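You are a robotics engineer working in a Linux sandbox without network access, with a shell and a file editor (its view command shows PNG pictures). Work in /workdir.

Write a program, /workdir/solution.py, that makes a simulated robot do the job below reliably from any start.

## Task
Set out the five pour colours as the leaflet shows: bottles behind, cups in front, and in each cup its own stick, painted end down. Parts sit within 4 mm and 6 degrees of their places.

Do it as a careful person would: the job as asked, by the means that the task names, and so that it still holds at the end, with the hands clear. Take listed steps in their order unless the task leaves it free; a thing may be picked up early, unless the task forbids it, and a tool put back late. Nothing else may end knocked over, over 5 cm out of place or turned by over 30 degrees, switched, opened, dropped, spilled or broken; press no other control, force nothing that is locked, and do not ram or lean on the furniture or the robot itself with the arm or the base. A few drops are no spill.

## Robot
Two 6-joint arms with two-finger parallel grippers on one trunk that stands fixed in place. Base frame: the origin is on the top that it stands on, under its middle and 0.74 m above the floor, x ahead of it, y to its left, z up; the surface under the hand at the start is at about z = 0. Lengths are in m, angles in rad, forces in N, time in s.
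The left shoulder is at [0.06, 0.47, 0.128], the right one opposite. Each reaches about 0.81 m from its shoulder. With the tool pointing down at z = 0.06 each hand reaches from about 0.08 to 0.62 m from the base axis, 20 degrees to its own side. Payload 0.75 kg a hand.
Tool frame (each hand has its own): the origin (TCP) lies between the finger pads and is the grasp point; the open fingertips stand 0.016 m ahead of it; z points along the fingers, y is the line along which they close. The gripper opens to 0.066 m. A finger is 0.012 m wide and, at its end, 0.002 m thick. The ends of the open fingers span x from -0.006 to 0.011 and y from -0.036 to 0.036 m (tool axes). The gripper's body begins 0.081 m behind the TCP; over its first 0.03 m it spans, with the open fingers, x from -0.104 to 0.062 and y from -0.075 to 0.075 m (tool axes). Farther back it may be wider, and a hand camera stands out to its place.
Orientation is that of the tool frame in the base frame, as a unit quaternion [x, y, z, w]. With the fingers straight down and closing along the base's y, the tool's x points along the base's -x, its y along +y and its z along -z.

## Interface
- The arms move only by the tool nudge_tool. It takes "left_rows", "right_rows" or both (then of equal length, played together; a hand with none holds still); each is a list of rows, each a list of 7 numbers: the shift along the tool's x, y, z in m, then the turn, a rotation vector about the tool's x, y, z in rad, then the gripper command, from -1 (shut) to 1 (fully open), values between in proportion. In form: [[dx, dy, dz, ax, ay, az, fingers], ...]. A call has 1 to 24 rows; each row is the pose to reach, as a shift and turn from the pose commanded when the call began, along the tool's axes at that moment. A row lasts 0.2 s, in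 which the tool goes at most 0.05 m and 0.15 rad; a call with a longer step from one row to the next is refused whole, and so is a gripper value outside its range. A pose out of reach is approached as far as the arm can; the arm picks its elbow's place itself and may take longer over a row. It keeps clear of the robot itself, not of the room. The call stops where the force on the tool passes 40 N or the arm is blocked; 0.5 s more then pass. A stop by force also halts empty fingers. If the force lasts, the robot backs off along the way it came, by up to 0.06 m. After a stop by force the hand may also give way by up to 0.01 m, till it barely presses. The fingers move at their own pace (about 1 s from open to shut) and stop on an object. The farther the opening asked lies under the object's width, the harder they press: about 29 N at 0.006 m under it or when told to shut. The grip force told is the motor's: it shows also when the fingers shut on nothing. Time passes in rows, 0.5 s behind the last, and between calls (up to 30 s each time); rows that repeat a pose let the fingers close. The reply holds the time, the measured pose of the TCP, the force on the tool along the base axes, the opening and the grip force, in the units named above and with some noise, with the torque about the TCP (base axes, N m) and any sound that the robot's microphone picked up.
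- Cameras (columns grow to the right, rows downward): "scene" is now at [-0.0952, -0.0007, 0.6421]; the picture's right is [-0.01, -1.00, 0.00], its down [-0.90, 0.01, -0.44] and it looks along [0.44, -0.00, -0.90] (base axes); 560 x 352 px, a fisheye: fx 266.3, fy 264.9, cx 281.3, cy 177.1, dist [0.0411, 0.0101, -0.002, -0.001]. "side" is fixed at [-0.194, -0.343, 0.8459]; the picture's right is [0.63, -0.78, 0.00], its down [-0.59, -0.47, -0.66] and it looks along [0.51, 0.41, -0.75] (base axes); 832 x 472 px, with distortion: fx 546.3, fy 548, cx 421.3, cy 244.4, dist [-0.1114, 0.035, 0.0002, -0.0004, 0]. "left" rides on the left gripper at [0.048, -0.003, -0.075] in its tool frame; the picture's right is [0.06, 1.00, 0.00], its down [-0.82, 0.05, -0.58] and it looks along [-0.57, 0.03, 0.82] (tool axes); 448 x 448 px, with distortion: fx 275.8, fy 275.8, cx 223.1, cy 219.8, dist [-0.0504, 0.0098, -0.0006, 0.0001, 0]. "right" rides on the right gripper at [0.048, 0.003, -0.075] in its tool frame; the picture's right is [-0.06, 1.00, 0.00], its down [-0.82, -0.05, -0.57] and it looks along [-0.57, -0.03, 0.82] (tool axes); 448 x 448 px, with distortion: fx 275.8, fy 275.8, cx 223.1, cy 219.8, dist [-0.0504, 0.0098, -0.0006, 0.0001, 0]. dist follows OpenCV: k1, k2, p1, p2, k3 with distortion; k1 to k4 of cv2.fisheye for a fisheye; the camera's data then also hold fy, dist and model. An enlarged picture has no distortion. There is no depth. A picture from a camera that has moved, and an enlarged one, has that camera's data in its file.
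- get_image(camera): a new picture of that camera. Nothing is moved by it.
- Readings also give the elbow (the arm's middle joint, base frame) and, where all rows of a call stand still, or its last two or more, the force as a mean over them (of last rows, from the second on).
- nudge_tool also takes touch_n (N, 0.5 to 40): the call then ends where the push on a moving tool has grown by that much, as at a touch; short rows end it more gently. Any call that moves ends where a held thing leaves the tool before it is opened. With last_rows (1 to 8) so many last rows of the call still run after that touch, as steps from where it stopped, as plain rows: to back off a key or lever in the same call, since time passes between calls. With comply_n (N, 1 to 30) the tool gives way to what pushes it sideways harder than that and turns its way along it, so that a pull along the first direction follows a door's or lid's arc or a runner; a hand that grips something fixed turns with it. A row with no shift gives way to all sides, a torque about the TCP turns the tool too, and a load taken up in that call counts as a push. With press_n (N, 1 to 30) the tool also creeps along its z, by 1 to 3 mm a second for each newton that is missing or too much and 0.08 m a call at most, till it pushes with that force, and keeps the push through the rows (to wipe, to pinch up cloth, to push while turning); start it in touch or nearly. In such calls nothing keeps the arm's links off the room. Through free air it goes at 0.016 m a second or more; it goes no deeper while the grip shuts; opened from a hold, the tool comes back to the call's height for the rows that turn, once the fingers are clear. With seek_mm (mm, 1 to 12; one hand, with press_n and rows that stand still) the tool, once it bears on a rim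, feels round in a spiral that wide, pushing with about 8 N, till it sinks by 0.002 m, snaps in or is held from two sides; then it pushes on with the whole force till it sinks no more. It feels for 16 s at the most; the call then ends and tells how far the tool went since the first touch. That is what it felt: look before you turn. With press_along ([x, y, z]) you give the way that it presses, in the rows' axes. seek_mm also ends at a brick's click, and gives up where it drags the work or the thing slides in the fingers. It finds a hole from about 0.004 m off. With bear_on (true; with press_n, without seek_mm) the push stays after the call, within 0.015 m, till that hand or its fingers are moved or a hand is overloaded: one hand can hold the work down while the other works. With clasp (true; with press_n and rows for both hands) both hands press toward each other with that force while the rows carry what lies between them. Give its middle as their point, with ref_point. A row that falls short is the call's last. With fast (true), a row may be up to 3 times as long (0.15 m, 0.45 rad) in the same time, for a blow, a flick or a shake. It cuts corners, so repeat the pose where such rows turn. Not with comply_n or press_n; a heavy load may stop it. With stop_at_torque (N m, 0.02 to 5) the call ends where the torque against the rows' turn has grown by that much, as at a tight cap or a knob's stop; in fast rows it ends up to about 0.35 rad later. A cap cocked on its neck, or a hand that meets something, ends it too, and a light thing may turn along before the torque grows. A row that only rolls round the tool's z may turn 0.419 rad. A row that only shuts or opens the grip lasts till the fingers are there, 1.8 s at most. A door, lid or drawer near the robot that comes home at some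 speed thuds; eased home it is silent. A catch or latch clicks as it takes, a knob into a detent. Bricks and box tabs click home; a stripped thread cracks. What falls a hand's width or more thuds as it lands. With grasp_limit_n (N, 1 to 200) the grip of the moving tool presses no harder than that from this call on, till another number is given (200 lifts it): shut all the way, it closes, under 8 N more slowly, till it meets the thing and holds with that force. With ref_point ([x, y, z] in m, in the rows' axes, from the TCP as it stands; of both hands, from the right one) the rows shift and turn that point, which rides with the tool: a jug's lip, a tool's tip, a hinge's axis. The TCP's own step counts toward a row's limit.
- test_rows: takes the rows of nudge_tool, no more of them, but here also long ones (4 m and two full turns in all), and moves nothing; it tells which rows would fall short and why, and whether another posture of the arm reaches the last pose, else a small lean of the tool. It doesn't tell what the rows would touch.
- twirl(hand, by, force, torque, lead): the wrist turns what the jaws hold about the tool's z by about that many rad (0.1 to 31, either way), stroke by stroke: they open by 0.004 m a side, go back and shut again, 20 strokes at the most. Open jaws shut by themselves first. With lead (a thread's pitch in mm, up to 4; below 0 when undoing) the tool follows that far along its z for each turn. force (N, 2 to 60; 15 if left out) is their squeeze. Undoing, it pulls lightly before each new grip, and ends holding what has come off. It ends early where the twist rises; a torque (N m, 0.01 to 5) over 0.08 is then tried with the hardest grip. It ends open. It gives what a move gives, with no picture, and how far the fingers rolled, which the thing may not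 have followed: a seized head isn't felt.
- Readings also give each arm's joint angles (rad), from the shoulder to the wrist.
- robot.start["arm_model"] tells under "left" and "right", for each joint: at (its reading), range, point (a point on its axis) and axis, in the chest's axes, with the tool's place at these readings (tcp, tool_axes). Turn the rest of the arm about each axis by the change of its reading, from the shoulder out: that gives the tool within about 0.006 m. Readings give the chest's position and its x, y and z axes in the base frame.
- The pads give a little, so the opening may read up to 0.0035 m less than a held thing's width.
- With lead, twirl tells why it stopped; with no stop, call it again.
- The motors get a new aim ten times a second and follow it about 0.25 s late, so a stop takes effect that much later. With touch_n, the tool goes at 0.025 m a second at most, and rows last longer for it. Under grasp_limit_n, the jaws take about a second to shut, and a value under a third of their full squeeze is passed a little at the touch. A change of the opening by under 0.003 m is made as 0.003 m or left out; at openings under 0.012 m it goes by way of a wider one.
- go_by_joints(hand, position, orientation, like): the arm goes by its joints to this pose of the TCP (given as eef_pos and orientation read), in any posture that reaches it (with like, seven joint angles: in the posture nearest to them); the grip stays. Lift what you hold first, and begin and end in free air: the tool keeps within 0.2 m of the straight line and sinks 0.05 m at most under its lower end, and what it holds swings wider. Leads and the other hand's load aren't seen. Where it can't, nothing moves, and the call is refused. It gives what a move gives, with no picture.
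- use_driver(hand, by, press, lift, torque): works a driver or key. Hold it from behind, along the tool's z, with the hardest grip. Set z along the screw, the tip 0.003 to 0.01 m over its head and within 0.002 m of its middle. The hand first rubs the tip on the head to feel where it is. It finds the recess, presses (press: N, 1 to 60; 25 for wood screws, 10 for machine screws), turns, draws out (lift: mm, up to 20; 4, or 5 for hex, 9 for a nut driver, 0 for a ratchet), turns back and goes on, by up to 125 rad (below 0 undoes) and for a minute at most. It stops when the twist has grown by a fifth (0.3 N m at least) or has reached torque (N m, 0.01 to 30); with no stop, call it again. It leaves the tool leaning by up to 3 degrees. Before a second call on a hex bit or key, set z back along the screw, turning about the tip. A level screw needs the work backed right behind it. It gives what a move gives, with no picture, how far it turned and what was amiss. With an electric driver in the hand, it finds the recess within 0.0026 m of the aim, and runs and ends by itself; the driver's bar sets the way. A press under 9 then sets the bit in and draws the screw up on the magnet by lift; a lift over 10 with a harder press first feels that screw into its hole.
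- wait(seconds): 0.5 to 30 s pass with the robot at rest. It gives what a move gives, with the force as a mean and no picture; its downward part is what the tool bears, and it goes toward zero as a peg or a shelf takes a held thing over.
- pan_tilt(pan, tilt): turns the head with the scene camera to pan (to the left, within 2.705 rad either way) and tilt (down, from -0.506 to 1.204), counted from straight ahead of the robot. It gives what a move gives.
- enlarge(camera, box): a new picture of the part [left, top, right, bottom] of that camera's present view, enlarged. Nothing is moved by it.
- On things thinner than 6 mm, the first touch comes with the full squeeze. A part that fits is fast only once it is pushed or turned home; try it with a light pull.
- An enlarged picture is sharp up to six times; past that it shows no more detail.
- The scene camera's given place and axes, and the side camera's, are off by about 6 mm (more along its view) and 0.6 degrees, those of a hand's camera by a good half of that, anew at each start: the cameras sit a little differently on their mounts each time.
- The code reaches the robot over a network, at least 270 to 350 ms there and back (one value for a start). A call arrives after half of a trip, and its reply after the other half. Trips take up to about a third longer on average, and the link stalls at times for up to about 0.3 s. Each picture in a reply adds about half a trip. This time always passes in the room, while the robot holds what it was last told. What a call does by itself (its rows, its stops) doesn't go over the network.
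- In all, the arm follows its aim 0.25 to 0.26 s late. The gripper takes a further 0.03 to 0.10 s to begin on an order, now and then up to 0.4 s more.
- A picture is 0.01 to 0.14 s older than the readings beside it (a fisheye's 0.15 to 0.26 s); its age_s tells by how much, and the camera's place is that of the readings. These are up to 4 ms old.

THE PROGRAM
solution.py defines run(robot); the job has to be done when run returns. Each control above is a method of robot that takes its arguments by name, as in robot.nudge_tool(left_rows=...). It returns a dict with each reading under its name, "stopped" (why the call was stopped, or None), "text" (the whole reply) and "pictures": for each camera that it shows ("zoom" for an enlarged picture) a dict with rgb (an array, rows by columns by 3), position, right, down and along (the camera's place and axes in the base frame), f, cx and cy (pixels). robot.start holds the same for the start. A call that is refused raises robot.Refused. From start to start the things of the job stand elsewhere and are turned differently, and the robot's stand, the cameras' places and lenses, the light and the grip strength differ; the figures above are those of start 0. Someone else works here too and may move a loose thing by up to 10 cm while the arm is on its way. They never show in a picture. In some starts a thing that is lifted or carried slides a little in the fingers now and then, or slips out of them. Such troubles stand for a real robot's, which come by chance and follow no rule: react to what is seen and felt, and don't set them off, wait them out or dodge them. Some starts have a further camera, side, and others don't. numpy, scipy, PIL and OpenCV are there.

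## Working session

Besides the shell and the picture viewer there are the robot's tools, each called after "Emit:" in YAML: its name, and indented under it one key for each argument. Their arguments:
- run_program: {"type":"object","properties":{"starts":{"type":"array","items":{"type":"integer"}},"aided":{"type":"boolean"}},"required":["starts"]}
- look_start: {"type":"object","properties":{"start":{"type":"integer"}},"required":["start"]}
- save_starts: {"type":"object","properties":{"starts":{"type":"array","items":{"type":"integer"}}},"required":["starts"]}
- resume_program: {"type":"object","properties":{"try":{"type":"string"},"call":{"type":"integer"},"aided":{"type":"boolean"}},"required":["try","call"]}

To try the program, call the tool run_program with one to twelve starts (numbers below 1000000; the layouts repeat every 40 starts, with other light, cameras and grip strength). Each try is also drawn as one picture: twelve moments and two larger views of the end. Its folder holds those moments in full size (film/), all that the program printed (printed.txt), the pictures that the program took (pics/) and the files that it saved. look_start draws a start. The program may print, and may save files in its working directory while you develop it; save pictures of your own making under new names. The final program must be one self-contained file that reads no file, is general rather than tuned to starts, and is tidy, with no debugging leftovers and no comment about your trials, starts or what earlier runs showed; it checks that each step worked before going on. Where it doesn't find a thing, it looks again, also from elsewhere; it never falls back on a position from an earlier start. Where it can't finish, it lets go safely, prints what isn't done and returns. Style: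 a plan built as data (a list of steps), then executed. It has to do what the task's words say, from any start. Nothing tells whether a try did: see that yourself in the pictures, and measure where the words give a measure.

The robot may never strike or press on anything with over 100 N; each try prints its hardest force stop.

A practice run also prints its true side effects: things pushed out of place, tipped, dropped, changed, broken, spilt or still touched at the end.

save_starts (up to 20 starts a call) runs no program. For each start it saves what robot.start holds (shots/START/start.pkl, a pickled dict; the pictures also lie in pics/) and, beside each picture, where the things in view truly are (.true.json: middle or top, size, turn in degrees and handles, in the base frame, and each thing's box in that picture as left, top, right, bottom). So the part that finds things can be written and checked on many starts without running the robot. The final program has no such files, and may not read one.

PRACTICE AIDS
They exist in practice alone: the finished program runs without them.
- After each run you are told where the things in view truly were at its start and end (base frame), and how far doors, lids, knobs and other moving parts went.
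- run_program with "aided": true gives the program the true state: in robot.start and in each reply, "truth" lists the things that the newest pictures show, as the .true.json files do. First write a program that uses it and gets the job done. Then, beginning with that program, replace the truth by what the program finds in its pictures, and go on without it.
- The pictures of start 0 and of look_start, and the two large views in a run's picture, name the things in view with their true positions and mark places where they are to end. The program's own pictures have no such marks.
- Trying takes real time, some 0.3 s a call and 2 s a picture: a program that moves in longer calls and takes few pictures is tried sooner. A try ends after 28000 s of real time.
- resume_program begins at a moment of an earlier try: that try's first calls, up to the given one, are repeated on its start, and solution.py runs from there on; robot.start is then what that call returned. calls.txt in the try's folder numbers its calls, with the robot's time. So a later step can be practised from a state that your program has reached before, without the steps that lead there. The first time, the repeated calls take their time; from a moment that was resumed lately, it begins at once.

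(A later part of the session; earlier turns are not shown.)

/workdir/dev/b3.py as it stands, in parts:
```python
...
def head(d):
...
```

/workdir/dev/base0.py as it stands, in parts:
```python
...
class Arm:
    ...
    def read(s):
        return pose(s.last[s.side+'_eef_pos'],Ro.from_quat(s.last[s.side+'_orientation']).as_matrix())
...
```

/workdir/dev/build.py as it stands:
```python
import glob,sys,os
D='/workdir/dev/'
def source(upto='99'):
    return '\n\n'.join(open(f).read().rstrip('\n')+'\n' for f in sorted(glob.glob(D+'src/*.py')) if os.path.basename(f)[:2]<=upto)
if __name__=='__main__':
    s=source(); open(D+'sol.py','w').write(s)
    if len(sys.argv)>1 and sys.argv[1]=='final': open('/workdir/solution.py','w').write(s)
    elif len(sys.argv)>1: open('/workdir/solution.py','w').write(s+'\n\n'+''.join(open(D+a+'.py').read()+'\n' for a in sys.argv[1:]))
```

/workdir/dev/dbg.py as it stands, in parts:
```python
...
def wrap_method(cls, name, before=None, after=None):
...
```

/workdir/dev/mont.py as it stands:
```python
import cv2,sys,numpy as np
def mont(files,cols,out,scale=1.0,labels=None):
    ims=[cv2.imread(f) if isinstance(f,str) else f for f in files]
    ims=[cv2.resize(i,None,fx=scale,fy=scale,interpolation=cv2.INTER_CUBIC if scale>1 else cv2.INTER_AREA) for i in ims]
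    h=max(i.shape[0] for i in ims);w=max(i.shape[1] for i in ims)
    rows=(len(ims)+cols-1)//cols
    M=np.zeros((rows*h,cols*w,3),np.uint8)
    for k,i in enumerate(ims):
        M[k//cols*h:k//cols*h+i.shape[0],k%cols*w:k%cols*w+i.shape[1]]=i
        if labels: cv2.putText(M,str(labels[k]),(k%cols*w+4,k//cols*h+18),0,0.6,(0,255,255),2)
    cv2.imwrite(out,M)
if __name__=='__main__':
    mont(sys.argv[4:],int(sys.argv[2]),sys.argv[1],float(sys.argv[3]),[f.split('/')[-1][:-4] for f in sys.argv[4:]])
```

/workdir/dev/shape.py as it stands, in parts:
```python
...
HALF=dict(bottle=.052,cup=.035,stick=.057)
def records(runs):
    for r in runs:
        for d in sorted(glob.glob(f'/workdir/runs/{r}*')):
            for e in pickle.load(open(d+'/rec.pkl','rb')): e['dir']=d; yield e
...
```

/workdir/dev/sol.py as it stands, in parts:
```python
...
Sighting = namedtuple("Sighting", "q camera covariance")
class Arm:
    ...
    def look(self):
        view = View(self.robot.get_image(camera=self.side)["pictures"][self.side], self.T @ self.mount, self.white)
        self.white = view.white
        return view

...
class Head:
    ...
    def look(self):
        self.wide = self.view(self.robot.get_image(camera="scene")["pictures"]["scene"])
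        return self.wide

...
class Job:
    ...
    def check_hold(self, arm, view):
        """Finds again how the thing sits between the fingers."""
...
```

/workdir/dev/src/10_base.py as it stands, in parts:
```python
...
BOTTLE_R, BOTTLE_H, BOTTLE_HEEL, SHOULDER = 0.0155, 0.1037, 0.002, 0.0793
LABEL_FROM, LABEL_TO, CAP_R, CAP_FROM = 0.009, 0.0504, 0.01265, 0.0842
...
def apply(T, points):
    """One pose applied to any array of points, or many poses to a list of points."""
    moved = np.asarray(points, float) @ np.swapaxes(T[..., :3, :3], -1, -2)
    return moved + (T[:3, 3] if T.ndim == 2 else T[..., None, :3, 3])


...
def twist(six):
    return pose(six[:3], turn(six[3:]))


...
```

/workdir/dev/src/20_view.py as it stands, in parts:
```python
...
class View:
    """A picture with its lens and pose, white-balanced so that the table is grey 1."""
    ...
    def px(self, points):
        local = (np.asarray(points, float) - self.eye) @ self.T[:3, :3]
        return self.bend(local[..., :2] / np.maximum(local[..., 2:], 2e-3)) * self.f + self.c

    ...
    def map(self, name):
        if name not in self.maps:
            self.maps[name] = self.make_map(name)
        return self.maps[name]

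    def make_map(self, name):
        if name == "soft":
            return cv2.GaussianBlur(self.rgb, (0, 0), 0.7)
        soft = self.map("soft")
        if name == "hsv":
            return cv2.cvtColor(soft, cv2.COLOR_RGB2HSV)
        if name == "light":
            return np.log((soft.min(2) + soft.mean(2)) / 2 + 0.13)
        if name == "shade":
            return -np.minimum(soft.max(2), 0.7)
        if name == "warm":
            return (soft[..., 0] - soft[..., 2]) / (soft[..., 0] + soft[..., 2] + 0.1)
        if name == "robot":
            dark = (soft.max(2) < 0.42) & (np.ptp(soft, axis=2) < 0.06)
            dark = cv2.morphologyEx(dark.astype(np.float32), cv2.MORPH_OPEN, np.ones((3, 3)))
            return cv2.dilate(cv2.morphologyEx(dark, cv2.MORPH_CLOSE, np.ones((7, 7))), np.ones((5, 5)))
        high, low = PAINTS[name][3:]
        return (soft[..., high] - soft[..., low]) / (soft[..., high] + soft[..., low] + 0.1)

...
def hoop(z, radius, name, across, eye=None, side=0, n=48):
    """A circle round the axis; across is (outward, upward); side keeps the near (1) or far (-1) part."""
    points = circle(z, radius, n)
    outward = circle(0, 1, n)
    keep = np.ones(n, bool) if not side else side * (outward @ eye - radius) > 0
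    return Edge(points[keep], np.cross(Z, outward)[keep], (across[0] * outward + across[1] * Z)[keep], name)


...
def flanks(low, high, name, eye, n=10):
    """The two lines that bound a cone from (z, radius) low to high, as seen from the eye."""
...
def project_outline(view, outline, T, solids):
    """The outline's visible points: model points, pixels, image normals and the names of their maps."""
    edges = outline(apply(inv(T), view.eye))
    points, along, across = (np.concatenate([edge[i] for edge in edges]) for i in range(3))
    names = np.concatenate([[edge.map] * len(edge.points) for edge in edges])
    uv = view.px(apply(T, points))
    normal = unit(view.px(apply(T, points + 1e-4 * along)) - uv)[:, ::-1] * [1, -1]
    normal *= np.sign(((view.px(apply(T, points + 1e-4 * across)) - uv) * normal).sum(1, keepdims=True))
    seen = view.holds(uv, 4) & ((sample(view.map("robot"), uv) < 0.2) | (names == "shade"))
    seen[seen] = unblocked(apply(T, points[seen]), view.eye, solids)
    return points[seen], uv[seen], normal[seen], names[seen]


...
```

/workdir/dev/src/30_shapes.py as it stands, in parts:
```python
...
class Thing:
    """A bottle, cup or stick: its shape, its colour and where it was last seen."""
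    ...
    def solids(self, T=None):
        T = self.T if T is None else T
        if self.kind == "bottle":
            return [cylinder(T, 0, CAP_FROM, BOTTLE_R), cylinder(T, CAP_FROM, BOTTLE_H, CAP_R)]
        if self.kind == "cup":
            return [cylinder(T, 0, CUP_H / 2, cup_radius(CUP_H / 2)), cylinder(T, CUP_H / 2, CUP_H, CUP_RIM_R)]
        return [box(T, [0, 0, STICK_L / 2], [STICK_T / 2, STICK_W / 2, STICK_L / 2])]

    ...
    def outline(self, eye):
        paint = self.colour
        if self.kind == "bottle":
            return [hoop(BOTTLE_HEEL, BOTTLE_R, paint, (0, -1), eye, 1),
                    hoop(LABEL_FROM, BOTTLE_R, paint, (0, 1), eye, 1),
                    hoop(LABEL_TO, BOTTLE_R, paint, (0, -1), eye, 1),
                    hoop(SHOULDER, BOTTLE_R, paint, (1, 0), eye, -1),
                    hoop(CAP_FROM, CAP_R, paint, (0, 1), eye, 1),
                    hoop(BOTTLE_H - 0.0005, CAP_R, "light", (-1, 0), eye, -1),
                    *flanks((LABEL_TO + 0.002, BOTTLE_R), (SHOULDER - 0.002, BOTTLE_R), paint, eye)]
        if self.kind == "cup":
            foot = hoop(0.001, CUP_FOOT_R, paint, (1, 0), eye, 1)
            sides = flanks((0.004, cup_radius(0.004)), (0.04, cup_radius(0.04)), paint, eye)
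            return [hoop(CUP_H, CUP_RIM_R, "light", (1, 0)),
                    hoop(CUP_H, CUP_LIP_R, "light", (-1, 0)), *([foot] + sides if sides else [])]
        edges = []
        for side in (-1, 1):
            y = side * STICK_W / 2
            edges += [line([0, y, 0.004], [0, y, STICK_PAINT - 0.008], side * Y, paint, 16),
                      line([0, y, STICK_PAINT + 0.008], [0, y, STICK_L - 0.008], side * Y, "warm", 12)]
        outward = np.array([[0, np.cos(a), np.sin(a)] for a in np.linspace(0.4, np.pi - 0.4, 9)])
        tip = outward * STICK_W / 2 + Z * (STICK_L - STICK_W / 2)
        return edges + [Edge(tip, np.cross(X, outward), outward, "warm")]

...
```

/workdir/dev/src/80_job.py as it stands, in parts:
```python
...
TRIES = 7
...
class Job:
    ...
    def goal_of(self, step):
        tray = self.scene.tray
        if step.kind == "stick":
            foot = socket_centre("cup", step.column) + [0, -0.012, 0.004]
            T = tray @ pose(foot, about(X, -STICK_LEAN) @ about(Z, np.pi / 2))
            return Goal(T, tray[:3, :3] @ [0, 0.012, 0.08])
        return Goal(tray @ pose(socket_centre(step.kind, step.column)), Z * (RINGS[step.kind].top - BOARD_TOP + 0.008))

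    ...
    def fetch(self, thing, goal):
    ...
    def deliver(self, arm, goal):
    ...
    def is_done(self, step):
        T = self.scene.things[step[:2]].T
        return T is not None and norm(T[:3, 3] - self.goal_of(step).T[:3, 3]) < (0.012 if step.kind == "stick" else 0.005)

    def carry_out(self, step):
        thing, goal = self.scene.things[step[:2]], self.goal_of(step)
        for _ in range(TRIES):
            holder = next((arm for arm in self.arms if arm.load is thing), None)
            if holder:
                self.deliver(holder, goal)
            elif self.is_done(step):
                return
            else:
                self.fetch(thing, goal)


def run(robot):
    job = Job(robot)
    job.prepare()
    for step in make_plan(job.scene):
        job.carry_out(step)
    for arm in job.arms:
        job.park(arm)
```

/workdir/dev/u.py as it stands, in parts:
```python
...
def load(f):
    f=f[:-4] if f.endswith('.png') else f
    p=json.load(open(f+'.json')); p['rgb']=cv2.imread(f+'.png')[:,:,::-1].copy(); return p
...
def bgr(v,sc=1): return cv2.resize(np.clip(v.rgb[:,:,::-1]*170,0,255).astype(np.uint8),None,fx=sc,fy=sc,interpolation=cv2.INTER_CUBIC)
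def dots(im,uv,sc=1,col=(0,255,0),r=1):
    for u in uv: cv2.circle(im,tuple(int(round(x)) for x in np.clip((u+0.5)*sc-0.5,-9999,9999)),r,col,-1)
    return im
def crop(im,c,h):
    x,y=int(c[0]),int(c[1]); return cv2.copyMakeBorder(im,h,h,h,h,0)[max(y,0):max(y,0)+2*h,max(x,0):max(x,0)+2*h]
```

```bash
cd /workdir/runs/009_start0; cut -c1-170 log.txt | grep -v "^[0-9]*/[0-9]*s       glide" | sed -n '45,220p'
```

```text
46/103s    fit tray_outline 606 0.98 moved [-0.3  1.6  0.5  7.2 -3.9 -7.3] 
46/103s    learn right True [ 1.7  0.1 -0.1 -6.9  3.8  7.1] [11, 7, -1, 0, 1, 4, -2, -1, -5, 12, -6, -2, 1, 1, 0, -3, -3, 0]
48/111s    travel right [ 276.2 -121.1  166.9] miss [  1.4   2.4   6.5  25.6 -11.4  -5. ]
49/111s    fit tray_outline 425 0.84 moved [ 0.4  0.3  0.4  3.7 -1.4  0.5] 
49/111s    learn right True [-0.5  0.4  0.3 -2.7  0.3 -0.5] [10, 9, 0, 0, 1, 1, -4, 0, -4, 13, -6, -7, 1, 0, 0, -4, -4, 0]
52/121s    travel right [259.2  12.6 207.9] miss [ -0.1  -2.9  -1.8 -10.4   2.1   2. ]
53/121s    fit tray_outline 285 0.93 moved [-0.6  0.5  0.9  0.1 13.1  5.9] 
53/121s    learn right True [-1.4 -0.1 -0.8 -0.3 -3.4  0.8] [11, 8, -1, 0, -4, 2, -4, 4, -4, 16, -9, -7, 1, 0, -1, -5, -5, 0]
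55/128s    travel right [233.7 -17.7 171.7] miss [-0.   0.3  1.7  1.2 -4.3  8.9]
56/128s    fit tray_outline 665 0.92 moved [ 0.8  0.7  0.8  5.1 -4.5 -1.2] 
56/128s    learn right True [ 0.   0.   0.2 -0.8  3.1  1.2] [11, 7, -1, 0, -2, 3, -3, 3, -4, 14, -8, -5, 1, 0, -1, -4, -3, 0]
59/138s    travel right [ 249.  -515.4  283.3] miss [ 1.  -1.6 -3.3  4.8 18.2 -8.1]
59/138s STEP Step(kind='bottle', colour='violet', column=2) real 80
59/138s  PICK left the violet bottle tilt 30 [397.2 -93.9   0. ] err [-0.5  0.1  0. ] tilt 0.0/0
62/149s    travel left [381.1 -67.7 123.4] miss [  0.9  -0.4   4.3 -11.    1.4   3. ]
63/149s    fit bottle_violet 103 0.84 moved [ 0.2 -0.8 -0.5 -5.6 -2.7  0. ] err [-0.4  1.5 -0.5] tilt 0.4/0
68/159s    fingers left 30.8 16.3 [0.7 1.  1.1]
70/161s    fit bottle_violet 63 0.86 moved [-0.5  0.6 -0.1  3.8  7.6  0.2] err [-0.4  0.1 -2.8] tilt 1.0/1
70/161s    hold True [-0.8 -0.2  2.7  3.9  7.1 -2.5]
70/161s  PLACE left the violet bottle [343.7 159.7  12. ]
72/169s    travel left [343.7 161.2 113.1] miss [  0.4  -1.8   7.8 -16.9 -14.9  -2.2]
73/169s    fit bottle_violet 58 0.65 moved [ 0.4 -0.1 -0.  -5.  -9.7 -0.3] err [-1.1  0.5 -1.5] tilt 0.7/1
73/169s    hold True [ -0.3  -0.   -1.3   1.4 -10.8  -0.6]
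73/169s    fit tray_outline 122 0.76 moved [ 0.7  0.4 -0.2 -4.  -8.9 -0.3] 
73/169s    learn left True [ 0.3 -0.7 -0.1  3.5  0.9  0.3] [14, 8, -6, 11, 1, -20, -6, -4, 6, 92, 60, -96, 1, 0, -2, 0, 2, -1]
75/171s    fit bottle_violet 55 0.60 moved [-0.2 -0.1 -0.1 -0.2  5.5 -0. ] err [-0.1  0.8 -1.5] tilt 0.5/0
75/171s    hold True [ 0.2 -0.2  0.   1.8  5.1 -0.9]
75/171s    fit tray_outline 124 0.75 moved [  1.1   0.7  -0.2  -0.8  -7.1 -12. ] 
75/171s    learn left True [-0.4 -0.3  0.  -2.7  0.5  0.1] [14, 8, -6, 12, 2, -21, -6, -6, 7, 91, 60, -98, 1, 0, -2, 0, 2, -1]
83/185s    fingers left 47.6 0.0 [-2.   2.2  2. ]
85/187s    fit bottle_violet 84 0.83 moved [ 1.8 -0.5 -1.2 -5.1 -2.9  0. ] err [-1.9 -0.2 -1.2] tilt 0.3/0
85/187s STEP Step(kind='bottle', colour='berry', column=3) real 116
85/187s  PICK right the berry bottle tilt 20 [ 186.2 -120.7    0. ] err [-1.5 -0.6  0. ] tilt 0.0/0
88/198s    travel left [247.5 513.5 283.2] miss [ 2.5  3.5 -3.2  0.6 15.8 11.5]
91/208s    travel right [ 180.4 -139.1  132.5] miss [-0.8  0.1 -0.4 -5.6  1.   7.4]
92/208s    fit bottle_berry 125 0.88 moved [ 0.4 -0.2  0.2  2.9 -2.3 -0. ] err [-1.2 -0.9  0.2] tilt 0.2/0
97/218s    fingers right 30.8 16.4 [1.5 3.2 0.9]
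99/219s    fit bottle_berry 84 0.70 moved [ 0.3  0.4 -0.2  2.8  2.5  0.4] err [-1.2 -1.  -0.2] tilt 0.5/1
99/219s    hold True [-0.4 -0.1  0.4 -3.2 -1.8  0.7]
99/219s  PLACE right the berry bottle [344.2  79.7  12. ]
101/228s    travel right [342.9  81.3 114. ] miss [ 1.9  0.1  4.3  5.6 -7.7 -0.9]
102/228s    fit bottle_berry 66 0.51 moved [ 0.2  0.1  0.1  2.9 -3.9  0.2] err [-0.5 -1.2 -0.2] tilt 0.3/1
102/228s    hold True [-0.2 -0.1 -0.   1.7 -4.4 -0.8]
102/228s    fit tray_outline 167 0.75 moved [ 0.4  1.  -0.2  7.6  2.   1.5] 
102/228s    learn right True [-0.3  0.   0.5  0.2 -1.3 -0.7] [11, 7, -2, 0, -3, 4, -3, 1, -5, 14, -6, -3, 1, 0, -2, -4, -4, 0]
110/242s    fingers right 47.8 0.2 [2.  4.5 0.8]
112/244s    fit bottle_berry 97 0.97 moved [-0.1 -0.1  0.4  3.5 -5.7  0. ] err [-0.9 -1.3  0.4] tilt 0.4/0
112/244s STEP Step(kind='bottle', colour='teal', column=1) real 154
112/244s  PICK right the teal bottle tilt -0 [ 537.8 -180.     0. ] err [-0.3 -0.8 -0. ] tilt 0.0/0
115/254s    travel right [ 541.  -177.5  136.5] miss [-2.2  0.3 -1.5 -7.8  6.2  3.5]
116/254s    fit bottle_teal 92 0.67 moved [-0.1 -0.   1.1 -0.7 -0.5 -0. ] err [-0.4 -0.8  1.1] tilt 0.0/0
119/262s    fingers right 30.8 16.2 [-4.  -2.3  2.6]
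121/264s    fit bottle_teal 64 0.69 moved [ 0.9  1.1 -3.5 -5.6 -5.3  0.1] err [-1.3 -1.   0.6] tilt 0.6/1
121/264s    hold True [ 0.2 -0.5  0.5  6.8  3.5 -0. ]
121/264s  PLACE right the teal bottle [130.  -0.   0.]
124/276s    travel right [132.2   0.3  82.7] miss [ 0.1  1.7  5.6  7.  -4.9  3.7]
125/276s    fit bottle_teal 67 0.71 moved [-0.1  0.  -0.5 -1.8  3.4  0. ] err [-1.2 -0.2 -1.1] tilt 0.7/1
125/276s    hold True [ 0.   0.1  0.5 -0.8  3.7  0. ]
125/276s    fit tray_outline 299 0.83 moved [  0.2  -0.8   1.3  -1.  -10.   -2.4] 
125/276s    learn right True [ 0.5  0.4  0.1 -3.   3.8  0.6] [11, 7, -3, -2, -2, 3, -3, 0, -5, 16, -5, -5, 0, 0, -2, -3, -2, 0]
133/289s    fingers right 47.8 0.1 [-0.2 -0.1  2.2]
135/292s    fit bottle_teal 92 0.67 moved [-1.  -0.9  0.8 -1.9  2.9 -0. ] err [-0.9 -0.4  0.8] tilt 0.2/0
135/292s  PICK left the teal bottle tilt -0 [130.    0.1   0.8] err [-0.9 -0.4  0.8] tilt 0.2/0
138/303s    travel right [ 246.8 -514.6  282.8] miss [ 3.2 -2.4 -2.8  7.1  9.4  5.1]
141/316s    travel left [133.2  -1.9 135.7] miss [-0.5  0.3  0.1  3.4  3.2 -0.5]
142/316s    fit bottle_teal 93 0.70 moved [ 0.4 -0.6 -0.6  0.3  1.7 -0. ] err [-1.5  0.1  0.2] tilt 0.3/0
145/323s    fingers left 30.8 16.1 [ 0.3 -3.2  5.8]
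147/325s    fit bottle_teal 63 0.69 moved [-0.2  0.5  1.3  0.5 -3.2 -0. ] err [-1.6  0.1 -0. ] tilt 1.4/1
147/325s    hold True [ 0.5  0.3  0.2 -2.4 -2.1 -0.1]
147/325s  PLACE left the teal bottle [343.3 239.7  12. ]
149/333s    travel left [346.8 239.7 114.4] miss [-1.2 -2.1  0.6  1.4 -1.1 -9.9]
150/333s    fit bottle_teal 79 0.68 moved [-0.4 -0.4  0.  -4.7  6.   0. ] err [-1.5 -0.1  0.4] tilt 0.5/0
150/333s    hold True [ 0.1 -0.6 -0.   7.4  1.7  0. ]
150/333s    fit tray_outline 133 0.62 moved [-0.8  0.4  0.   4.3  1.9 -8.5] 
150/333s    learn left True [ 0.   0.3 -0.3 -2.3  0.1  0.2] [14, 8, -6, 11, 2, -19, -5, -6, 6, 91, 59, -95, 0, 0, -2, 1, 1, -1]
155/342s    fingers left 47.8 0.1 [ 1.3 -0.8  1.6]
157/344s    fit bottle_teal 77 0.79 moved [-1.1  0.2 -0.4 -0.   6.5 -0. ] err [-1.2  0.2 -0.4] tilt 0.4/0
157/344s STEP Step(kind='bottle', colour='gold', column=4) real 225
157/344s  PICK right the gold bottle tilt -0 [ 446.7 -162.7    0. ] err [-0.3  1.1 -0. ] tilt 0.0/0
159/352s    travel left [247.7 517.2 283.5] miss [ 2.3 -0.2 -3.5 -7.6 17.4  1.5]
162/361s    travel right [ 451.1 -160.7  138.1] miss [-2.  -0.  -3.1 -1.9  7.9 -0.3]
163/361s    fit bottle_gold 83 0.61 moved [-0.4 -0.7  1.2 -4.6  2.2 -0. ] err [-0.5 -0.4  1.2] tilt 0.3/0
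167/370s    fingers right 30.8 15.5 [1.8 0.7 0.4]
169/372s    fit bottle_gold 58 0.56 moved [ 0.1 -0.4 -1.3 -7.4  2.9  0.1] err [-1.   0.1  0.2] tilt 1.9/1
169/372s    hold True [ 0.1 -0.4  1.3  3.8  7.  -0. ]
169/372s  PLACE right the gold bottle [344.6  -0.3  12. ]
171/379s    travel right [345.4   1.8 114.8] miss [ 0.5  0.5  3.9  5.9 -4.5 -0.6]
172/379s    fit bottle_gold 61 0.58 moved [-0.2  0.4  1.4 24.4 -9.6 -0.3] err [-0.5 -0.8 -0.3] tilt 1.3/0
172/379s    hold True [ 1.1  0.4  1.4 -3.8 14.   0.1]
172/379s    fit tray_outline 111 0.63 moved [ 0.7  0.2 -0.3 -5.  16.8 -8. ] 
172/379s    learn right True [-0.2 -0.1 -0.5  3.1 -2.6  1.2] [11, 7, -3, -3, -1, 3, -3, -1, -4, 15, -9, -6, 0, 0, -2, -3, -4, 0]
180/393s    fingers right 47.8 0.0 [1.1 1.2 2.7]
182/395s    fit bottle_gold 65 0.66 moved [ 0.   0.2  0.1  2.2 -5.   0. ] err [-0.7  0.1  0.1] tilt 0.3/0
182/395s STEP Step(kind='bottle', colour='copper', column=0) real 261
182/395s  PICK right the copper bottle tilt -0 [ 297.8 -223.3    0. ] err [-0.6  0.3  0. ] tilt 0.0/0
184/403s    travel right [ 298.7 -221.3  139.4] miss [ 0.9  0.3 -4.4 -6.   4.7  0.7]
185/403s    fit bottle_copper 76 0.55 moved [ 0.4 -0.   0.4 -2.7 -3.3  0. ] err [-0.3 -0.6  0.4] tilt 0.2/0
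188/411s    fingers right 30.9 15.7 [1.3 1.4 6.3]
190/413s    fit bottle_copper 41 0.49 moved [-0.3 -0.6  1.  -2.5  1.   0. ] err [-0.5 -0.4  0.1] tilt 0.2/0
190/413s    hold True [ 0.7 -0.2  0.5  0.8  2.6 -0.1]
190/413s  PLACE right the copper bottle [130.  -0.   0.]
192/420s    travel right [133.3   3.8  90.9] miss [-0.6 -1.3 -0.7  5.6 -4.3 -3.5]
193/420s    fit bottle_copper 41 0.49 moved [-0.3  0.3 -0.8  1.5  7.1 -0.2] err [-1.5 -0.1 -1.1] tilt 0.7/0
193/420s    hold True [ 0.   0.5  0.8 -5.8  4.5  0.1]
193/420s    fit tray_outline 286 0.85 moved [ 0.6 -0.8  1.2  1.8 -7.8 -5.1] 
193/420s    learn right True [ 0.3  0.2  0.3 -2.   1.5 -0.7] [11, 7, -3, -3, -1, 3, -3, -1, -5, 16, -7, -6, 0, 0, -2, -3, -3, 0]
201/434s    fingers right 47.8 0.0 [ 0.7 -1.3 -0.9]
203/437s    fit bottle_copper 81 0.60 moved [-0.5 -0.5  0.3 -9.2  2.2 -0. ] err [-1.5 -0.6  0.3] tilt 0.5/0
203/437s  PICK left the copper bottle tilt -0 [130.5  -1.5   0.3] err [-1.5 -0.6  0.3] tilt 0.5/0
206/449s    travel right [ 244.6 -516.3  283.6] miss [ 5.4 -0.7 -3.6  5.4 19.7  2.3]
209/462s    travel left [134.6  -1.  133.1] miss [-1.5 -1.2  2.1 -0.3  5.2  0.4]
210/462s    fit bottle_copper 69 0.52 moved [ 0.2 -0.1 -0.3  1.1 -2.7  0. ] err [-1.4 -0.8 -0. ] tilt 0.5/0
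218/476s    fingers left 30.8 16.5 [ 0.4 -1.7 -0.4]
220/478s    fit bottle_copper 21 0.26 moved [ -2.4  -2.1  -1.8 -15.7  36.1   5.1] err [-5.3  1.7 -2.2] tilt 8.2/0
220/478s    hold False [ 0.  0.  0. -0.  0.  0.]
220/478s TROUBLE the copper bottle is not seen in the hand
220/478s Traceback (most recent call last):
  File "solution.py", line 1549, in run
    try: _run(Spy(robot))
         ~~~~^^^^^^^^^^^^
  File "solution.py", line 1455, in run
    job.carry_out(step)
    ~~~~~~~~~~~~~^^^^^^
  File "solution.py", line 1521, in g
    r = f(s, *a, **k)
  File "solution.py", line 1448, in carry_out
    self.fetch(thing, goal)
    ~~~~~~~~~~^^^^^^^^^^^^^
  File "solution.py", line 1404, in fetch
    self.pick(choice.arm, thing, choice.grasp)
    ~~~~~~~~~^^^^^^^^^^^^^^^^^^^^^^^^^^^^^^^^^
  File "solution.py", line 1521, in g
    r = f(s, *a, **k)
  File "solution.py", line 1333, in pick
    raise Trouble(f"{thing} is not seen in the hand")
<run_path>.Trouble: the copper bottle is not seen in the hand

220/478s END real 314
```

```bash
cd /workdir/runs/009_start0; ls fits | tail -12; cd /workdir/dev; python3 mont.py /tmp/m.png 3 0.6 /workdir/runs/009_start0/fits/{185,190,193,210,220}_bottle_copper.jpg /workdir/runs/009_start0/fits/169_bottle_gold.jpg
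```

```text
163_bottle_gold.jpg
169_bottle_gold.jpg
172_bottle_gold.jpg
172_tray_outline.jpg
182_bottle_gold.jpg
185_bottle_copper.jpg
190_bottle_copper.jpg
193_bottle_copper.jpg
193_tray_outline.jpg
203_bottle_copper.jpg
210_bottle_copper.jpg
220_bottle_copper.jpg
```

View /tmp/m.png

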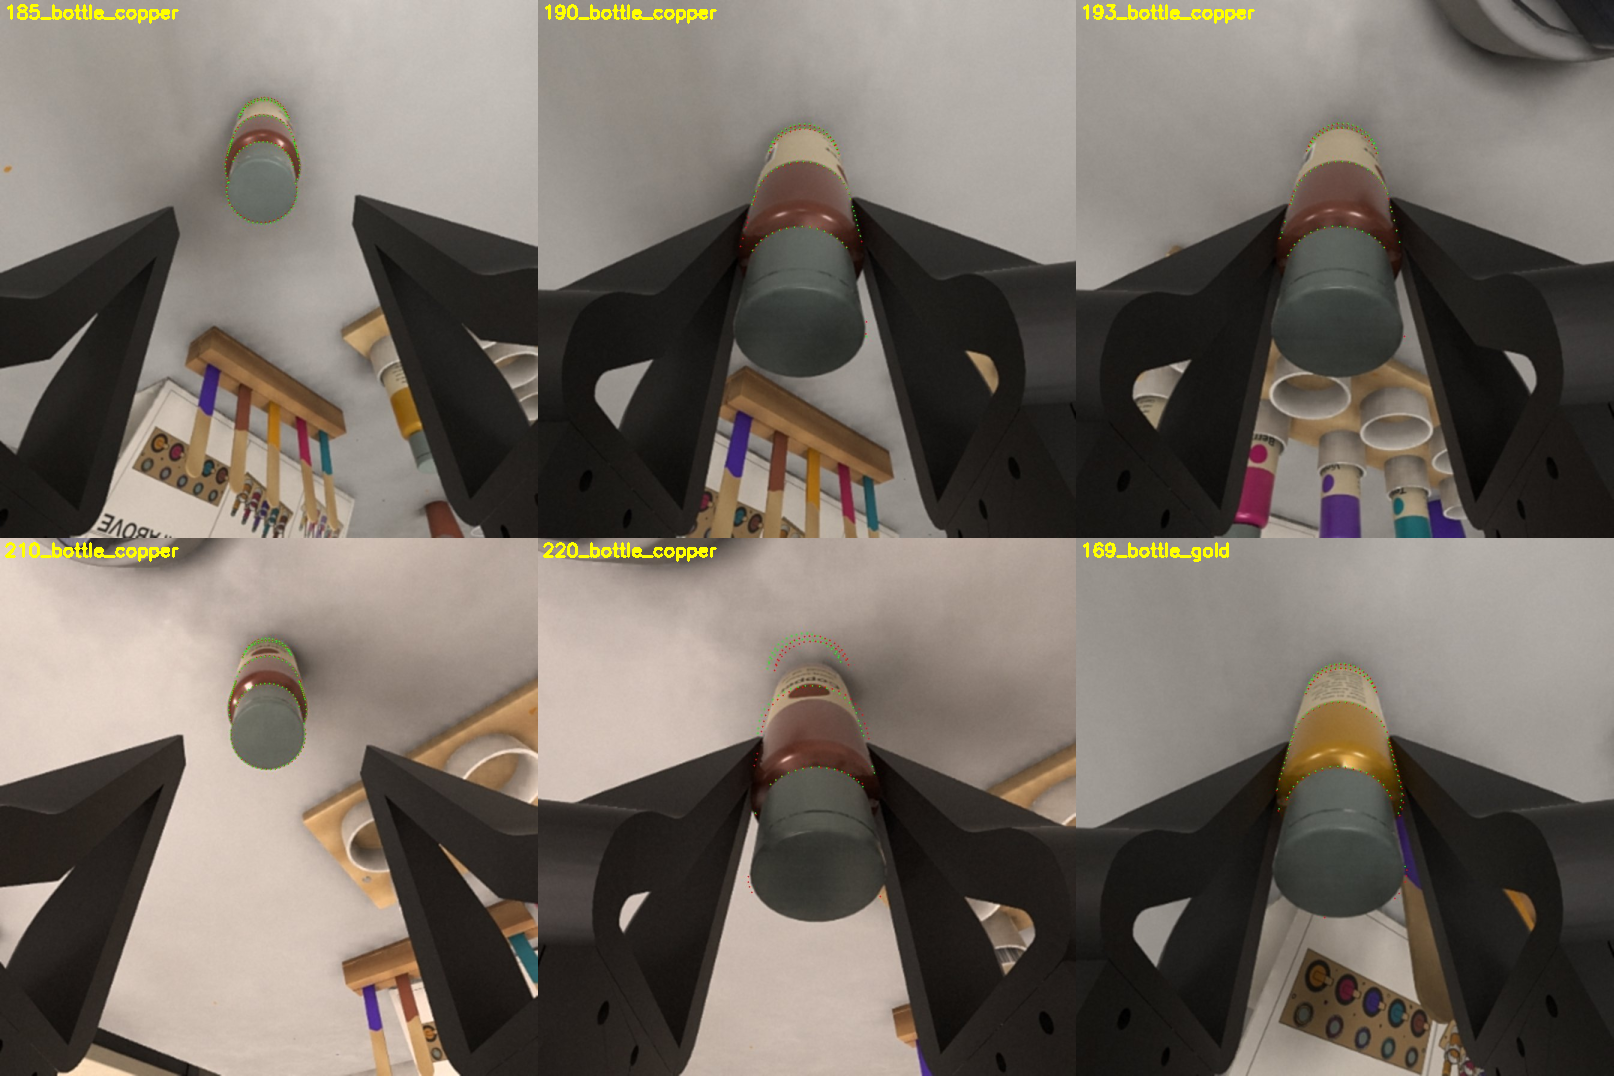

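```bash
cd /workdir/dev; cat shape.py | head -60; cat u.py; head -5 /workdir/runs/009_start0/calls.txt; tail -3 /workdir/runs/009_start0/calls.txt
```

```text
# calibrate shape constants on recorded pictures with truth:  shape.py kind run...
from u import *
import sol
HALF=dict(bottle=.052,cup=.035,stick=.057)
def records(runs):
    for r in runs:
        for d in sorted(glob.glob(f'/workdir/runs/{r}*')):
            for e in pickle.load(open(d+'/rec.pkl','rb')): e['dir']=d; yield e
def cases(kind,runs,minscale=1200):
    for e in records(runs):
        if e['kind']=='learn' or e['C'] is None or e['picture']['call']<60 and e['kind']=='look': continue
        v=View(e['picture'],e['T'],e['white'])
        for k,t in e['truth'].items():
            if k[0]==kind and t['call']==e['picture']['call'] and t['tilt']==0 and round(t['centre'][2]-HALF[kind],3) in(0,0.012):
                T=pose(apply(e['C'],t['centre'])-Z*HALF[kind]); th=Thing(*k)
                if v.scale(T[:3,3]+Z*.05)>minscale and v.holds(v.px(apply(T,[[0,0,0],[0,0,.08]])),15).all():
                    S=tray_solids(e['tray'])+[s for kk,TT in e['things'].items() if kk!=k and TT is not None for s in Thing(*kk).solids(TT)]
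                    if e['kind']=='look': S+=finger_solids(e['tool'],e['width'])
                    yield dict(v=v,th=th,T=T,S=S,name=e['dir'][-10:]+'/%d'%e['picture']['call'])
if __name__=='__main__':
    kind=sys.argv[1]; C=list(cases(kind,sys.argv[2:],900 if kind=='cup' else 1200)); print(len(C))
    names=dict(bottle='BOTTLE_R BOTTLE_HEEL SHOULDER LABEL_FROM LABEL_TO CAP_R CAP_FROM BOTTLE_H',cup='CUP_FOOT_R CUP_TOP_R CUP_RIM_R CUP_LIP_R CUP_H')[kind].split()
    def score():
        s=0
        for c in C:
            p,uv,n,nm=project_outline(c['v'],c['th'].outline,c['F'],c['S']+c['th'].own_blockers(c['F']))
            if len(p): s+=np.clip(fall(c['v'],nm,uv[:,None],n),0,.15).mean()
        return s
    for it in range(4):
        for c in C:
            T=snap(c['v'],c['th'].outline,shifted(c['T'],grid(steps(.004,.0005),steps(.004,.0005),[0])),c['S'])
            f=fit_outline(c['v'],c['th'].outline,T,T,[.003,.003,.0002,.002,.002,.002],c['S']+c['th'].own_blockers(T)); c['F']=f.T; c['share']=f.share
        C=[c for c in C if c['share']>0.2]
        print(len(C),'share',np.percentile([c['share'] for c in C],[10,50,90]).round(2).tolist(),'xy',np.std([offset(c['T'],c['F'])[:2] for c in C],0)*1e3,{n:round(getattr(sol,n)*1e3,2) for n in names})
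        for n in names:
            x=getattr(sol,n); ds=np.array([0,-.15,.15,-.4,.4,-1,1])*1e-3*(1 if n.endswith('_R') else 2); sc=[]
            for d in ds: setattr(sol,n,x+d); sc.append(score())
            setattr(sol,n,x+ds[np.argmax(sc)])
    ims=[]
    for c in sorted(C,key=lambda c:-c['v'].scale(c['T'][:3,3]))[:12]:
        sc=2500/c['v'].scale(c['T'][:3,3]+Z*.05)*1.3; im=dots(bgr(c['v'],sc),project_outline(c['v'],c['th'].outline,c['F'],c['S']+c['th'].own_blockers(c['F']))[1],sc); ims.append(crop(im,c['v'].px(apply(c['F'],Z*.05))*sc,180))
    mont(ims,6,f'm_{kind}.png')
import sys; sys.path.insert(0,'/workdir/dev')
import json,glob,pickle,time,re
from sol import *
from mont import mont
np.set_printoptions(precision=1,suppress=True,linewidth=190)
def load(f):
    f=f[:-4] if f.endswith('.png') else f
    p=json.load(open(f+'.json')); p['rgb']=cv2.imread(f+'.png')[:,:,::-1].copy(); return p
def lv(f): p=load(f); return View(p,camera_pose(p))
def truth(i):
    th={}
    for f in glob.glob(f'/workdir/shots/{i%40}/pics/*.true.json'):
        for t in json.load(open(f))['things']:
            n=t['name']; c=[c for c in PAINTS if c in n.split()]; k=[k for k in('bottle','cup','stick') if k in n]
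            th[(k[0],c[0]) if c else n]=np.array(t['centre'])
    return th
def bgr(v,sc=1): return cv2.resize(np.clip(v.rgb[:,:,::-1]*170,0,255).astype(np.uint8),None,fx=sc,fy=sc,interpolation=cv2.INTER_CUBIC)
def dots(im,uv,sc=1,col=(0,255,0),r=1):
    for u in uv: cv2.circle(im,tuple(int(round(x)) for x in np.clip((u+0.5)*sc-0.5,-9999,9999)),r,col,-1)
    return im
def crop(im,c,h):
    x,y=int(c[0]),int(c[1]); return cv2.copyMakeBorder(im,h,h,h,h,0)[max(y,0):max(y,0)+2*h,max(x,0):max(x,0)+2*h]
1 0.9 s go_by_joints
2 4.8 s nudge_tool
3 5.8 s go_by_joints
4 8.9 s nudge_tool
5 12.0 s nudge_tool
218 476.0 s nudge_tool
219 477.9 s nudge_tool
220 478.2 s get_image
```

```bash
cd /workdir/dev; python3 - <<'E'
p='src/30_shapes.py'; s=open(p).read()
old=s[s.index("            return [hoop(BOTTLE_HEEL"):s.index("        if self.kind == \"cup\":\n            foot")]
new='''            return [hoop(BOTTLE_HEEL, BOTTLE_R, paint, (0, -1), eye, 1),
                    hoop(LABEL_FROM, BOTTLE_R, "light", (0, -1), eye, 1),
                    hoop(LABEL_TO, BOTTLE_R, "light", (0, 1), eye, 1),
                    hoop(SHOULDER, BOTTLE_R, paint, (1, 0), eye, -1),
                    hoop(CAP_FROM, CAP_R, paint, (0, 1), eye, 1),
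                    hoop(BOTTLE_H - 0.0005, CAP_R, "dim", (1, 0), eye, -1),
                    *flanks((LABEL_FROM + 0.002, BOTTLE_R), (LABEL_TO - 0.002, BOTTLE_R), "warm", eye),
                    *flanks((LABEL_TO + 0.002, BOTTLE_R), (SHOULDER - 0.002, BOTTLE_R), paint, eye)]
'''
s=s.replace(old,new); open(p,'w').write(s)
p='src/20_view.py'; s=open(p).read()
s=s.replace('''        if name == "shade":
''','''        if name == "dim":
            return -self.map("light")
        if name == "shade":
''')
s=s.replace('''(names == "shade"))''','''np.isin(names, ["dim", "shade"]))''')
open(p,'w').write(s)
E
python3 build.py
cat > hold.py <<'E'
# offline robustness of check_hold on recorded hand pictures: hold.py kind runs...
from shape import *
kind=sys.argv[1]; rng=np.random.default_rng(0)
class A: pass
job=Job.__new__(Job); bad=0; n=0; ims=[]; t0=time.time()
_f=sol.fit_outline; last={}
def f(*a,**k):
    last['f']=_f(*a,**k); return last['f']
sol.fit_outline=f
for e in records(sys.argv[2:]):
    if e['kind']!='look' or not e['load'] or e['load'][0]!=kind: continue
    v=View(e['picture'],e['T'],e['white']); out=[]; sh=[]
    for k in range(4):
        a=A(); a.load=Thing(*e['load']); a.T=e['tool']; a.width=e['width']
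        d=np.zeros(6) if k==0 else rng.uniform(-1,1,6)*[.005,0,.008,0,.12,0]
        a.hold=twist(d)@e['hold']; ok=job.check_hold(a,v); sh.append(last['f'].share)
        out.append(apply(a.hold,[[0,0,0],[0,0,.07]]).ravel() if ok else np.full(6,np.nan))
        if k==0: ims.append(crop(dots(bgr(v,1.5),project_outline(v,a.load.outline,last['f'].T,[])[1],1.5),v.px(apply(last['f'].T,Z*.06))*1.5,200))
    out=np.array(out); t=e['truth'].get(e['load']); 
    er=(apply(a.T,out[0,:3]+(out[0,3:]-out[0,:3])/.07*HALF[kind])-apply(e['C'],t['centre']))*1e3 if t and e['C'] is not None else None
    print(e['dir'][-10:],e['picture']['call'],e['load'][1],np.round(sh,2).tolist(),'dev',np.abs(out[1:]-out[0]).max(1)*1e3,'err',er); n+=1
print((time.time()-t0)/n/4); mont(ims[:24],6,'/tmp/m.png')
E
python3 hold.py bottle 008 009
```

```text
008_start0 68 violet [0.53, 0.57, 0.55, 0.54] dev [0.4 0.  0. ] err [-0.5  0.1 -1.8]
008_start0 72 violet [0.52, 0.55, 0.5, 0.49] dev [4.1 0.2 0.1] err [-0.4  0.6 -1.4]
008_start0 90 violet [0.52, 0.52, 0.54, 0.54] dev [0. 0. 0.] err [-1.7  0.5  0.3]
008_start0 92 violet [0.53, 0.53, 0.52, 0.53] dev [0. 0. 0.] err [-1.3  0.9  0.2]
008_start0 110 berry [0.7, 0.69, 0.68, 0.71] dev [0. 0. 0.] err [-1.  -0.9 -0.1]
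008_start0 113 berry [0.43, 0.53, 0.53, 0.51] dev [0.7 0.7 0.7] err [-0.4 -0.8 -0.2]
008_start0 139 berry [0.5, 0.49, 0.5, 0.48] dev [0.2 0.1 0.3] err [-1.7  0.5 -0.5]
008_start0 141 berry [0.59, 0.58, 0.57, 0.57] dev [0.  0.1 0. ] err [-1.9  0.9 -0.2]
008_start0 156 berry [0.49, 0.53, 0.51, 0.5] dev [0.5 0.2 0.1] err [-1.8  1.5  0.2]
008_start0 158 berry [0.56, 0.57, 0.58, 0.58] dev [0. 0. 0.] err [-1.9  1.  -0.8]
008_start0 175 berry [0.59, 0.6, 0.6, 0.6] dev [0. 0. 0.] err [-2.   1.1 -0.2]
008_start0 194 teal [0.61, 0.61, 0.61, 0.61] dev [0. 0. 0.] err [-0.8 -1.2  0.5]
008_start0 198 teal [0.6, 0.58, 0.59, 0.59] dev [0. 0. 0.] err [-1.7 -0.4  0.1]
009_start0 70 violet [0.56, 0.52, 0.57, 0.58] dev [0.5 0.2 0.8] err [-0.7  0.4 -2.3]
009_start0 73 violet [0.53, 0.53, 0.54, 0.59] dev [0.  0.1 0.6] err [-1.   0.5 -1.9]
009_start0 75 violet [0.5, 0.56, 0.58, 0.48] dev [0.6 0.5 0.2] err [-0.1  0.9 -1.7]
009_start0 99 berry [0.67, 0.7, 0.7, 0.7] dev [0. 0. 0.] err [-1.2 -1.1 -0.1]
009_start0 102 berry [0.58, 0.51, 0.53, 0.54] dev [0.2 0.3 0.1] err [-0.3 -0.8 -1.5]
009_start0 121 teal [0.58, 0.58, 0.58, 0.58] dev [0. 0. 0.] err [-1.4 -1.1  0.8]
009_start0 125 teal [0.63, 0.61, 0.61, 0.63] dev [0. 0. 0.] err [-1.5 -0.4 -0.3]
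009_start0 147 teal [0.52, 0.51, 0.52, 0.52] dev [0. 0. 0.] err [-1.8  0.2 -0.1]
009_start0 150 teal [0.5, 0.5, 0.5, 0.5] dev [0. 0. 0.] err [-1.6  0.1  0.3]
009_start0 169 gold [0.61, 0.6, 0.6, 0.6] dev [0. 0. 0.] err [-1.1 -0.1  1. ]
009_start0 172 gold [0.59, 0.57, 0.58, 0.58] dev [0. 0. 0.] err [-0.5 -1.   0.1]
009_start0 190 copper [0.67, 0.66, 0.66, 0.66] dev [0. 0. 0.] err [-0.4 -0.4  0.1]
009_start0 193 copper [0.65, 0.64, 0.64, 0.63] dev [0. 0. 0.] err [-1.5 -0.3 -0.3]
009_start0 220 copper [0.51, 0.52, 0.52, 0.52] dev [0. 0. 0.] err [-1.4  0.4 -0.9]
0.09117285631321094
```

```bash
cd /workdir/dev; cat >> dbg.py <<'E'
# ---- state snapshots for resume_program: /workdir/dev/resume.txt names a state file
def _dump(s, st):
    d = dict(arms=[{k: ([tuple(x) for x in v] if k == 'sightings' else v) for k, v in vars(a).items() if k not in ('robot', 'load')} for a in s.arms],
             scene={k: v for k, v in vars(s.scene).items() if k not in ('head', 'things')}, things={k: t.T for k, t in s.scene.things.items()},
             mount=s.head.mount, first=DEV.get('first'), truth=DEV['truth'], calls=DEV['calls'])
    os.makedirs('states', exist_ok=True); pickle.dump(d, open('states/%03d_%s_%s.pkl' % (DEV['calls'], st.kind, st.colour), 'wb'))
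wrap_method(Job, 'carry_out', _dump)
_prepare = Job.prepare
def prepare(s):
    f = '/workdir/dev/resume.txt'
    if DEV['clock'] < 1 or not os.path.exists(f): return _prepare(s)
    d = pickle.load(open(open(f).read().strip(), 'rb'))
    for a, x in zip(s.arms, d['arms']): vars(a).update(x); a.sightings = [Sighting(*y) for y in a.sightings]
    vars(s.scene).update(d['scene']); s.head.mount = d['mount']; DEV['calls'] = d['calls']
    if d['first']: DEV['first'] = d['first']; DEV['truth'] = d['truth']
    for k, T in d['things'].items(): s.scene.things[k].T = T
    s.head.look()
Job.prepare = prepare
E
python3 - <<'E'
p='/workdir/dev/src/80_job.py'; s=open(p).read()
old=s[s.index("    def carry_out(self, step):"):s.index("def run(robot):")]
new='''    def carry_out(self, step):
        thing, goal = self.scene.things[step[:2]], self.goal_of(step)
        for _ in range(TRIES):
            holder = next((arm for arm in self.arms if arm.load is thing), None)
            if holder:
                self.deliver(holder, goal)
            elif self.is_done(step):
                return
            else:
                self.fetch(thing, goal)


'''
s=s.replace(old,new)
# dev only, to reach cups and sticks sooner
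open(p,'w').write(s)
E
cat > only.py <<'E'
_mp = make_plan
def make_plan(scene):
    return [s for s in _mp(scene) if s.kind != 'bottle']
E
python3 build.py dbg only
```

```text
(no output)
```

Emit:
run_program:
  starts: [0]
  aided: true

```text
start 0: the program ran to its end; ended at 418 s after 212 calls; force stops 0; side effects: none; picture: runs/010_start0/film.png
truly, at the start (base frame, m): sealed copper bottle middle [0.284, -0.233, 0.052], turned -112.0 degrees; copper class cup middle [0.501, 0.435, 0.035], turned -107.0 degrees; copper tipped stick middle [0.455, -0.083, 0.063], turned -90.0 degrees; sealed teal bottle middle [0.524, -0.19, 0.052], turned 28.0 degrees; teal class cup middle [0.432, 0.546, 0.035], turned -37.0 degrees; teal tipped stick middle [0.455, 0.037, 0.063], turned -90.0 degrees; sealed violet bottle middle [0.384, -0.104, 0.052], turned -51.0 degrees; violet class cup middle [0.41, 0.367, 0.035], turned 60.0 degrees; violet tipped stick middle [0.455, -0.123, 0.063], turned -90.0 degrees; sealed berry bottle middle [0.174, -0.129, 0.052], turned -60.0 degrees; berry class cup middle [0.157, 0.315, 0.035], turned 13.0 degrees; berry tipped stick middle [0.455, 0.002, 0.063], turned -90.0 degrees; sealed gold bottle middle [0.433, -0.174, 0.052], turned 82.0 degrees; gold class cup middle [0.233, 0.575, 0.035], turned 170.0 degrees; gold tipped stick middle [0.455, -0.043, 0.063], turned -90.0 degrees; kitchen roll middle [0.72, 0.7, 0.115], turned -70.0 degrees
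truly, at the end (base frame, m): sealed copper bottle middle [0.284, -0.233, 0.052], turned -112.0 degrees; copper class cup middle [0.261, 0.312, 0.047], turned -160.0 degrees; copper tipped stick middle [0.455, -0.083, 0.063], turned -90.0 degrees; sealed teal bottle middle [0.524, -0.19, 0.052], turned 28.0 degrees; teal class cup middle [0.261, 0.229, 0.047], turned -116.0 degrees; teal tipped stick middle [0.262, 0.243, 0.067], turned -1.0 degrees; sealed violet bottle middle [0.384, -0.104, 0.052], turned -51.0 degrees; violet class cup middle [0.26, 0.152, 0.047], turned 10.0 degrees; violet tipped stick middle [0.455, -0.123, 0.063], turned -90.0 degrees; sealed berry bottle middle [0.174, -0.129, 0.052], turned -60.0 degrees; berry class cup middle [0.261, 0.071, 0.047], turned 2.0 degrees; berry tipped stick middle [0.455, 0.002, 0.063], turned -90.0 degrees; sealed gold bottle middle [0.433, -0.174, 0.052], turned 82.0 degrees; gold class cup middle [0.261, -0.011, 0.047], turned 70.0 degrees; gold tipped stick middle [0.455, -0.043, 0.063], turned -90.0 degrees; colours leaflet middle [0.651, 0.074, 0.133], turned -97.0 degrees
_run(Spy(robot))
         ~~~~^^^^^^^^^^^^
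  File "solution.py", line 1458, in run
    job.carry_out(step)
    ~~~~~~~~~~~~~^^^^^^
  File "solution.py", line 1524, in g
    r = f(s, *a, **k)
  File "solution.py", line 1524, in g
    r = f(s, *a, **k)
  File "solution.py", line 1451, in carry_out
    self.fetch(thing, goal)
    ~~~~~~~~~~^^^^^^^^^^^^^
  File "solution.py", line 1406, in fetch
    raise Trouble(f"no hand can get at {thing}")
<run_path>.Trouble: no hand can get at the violet stick

calls 212 real 295
```

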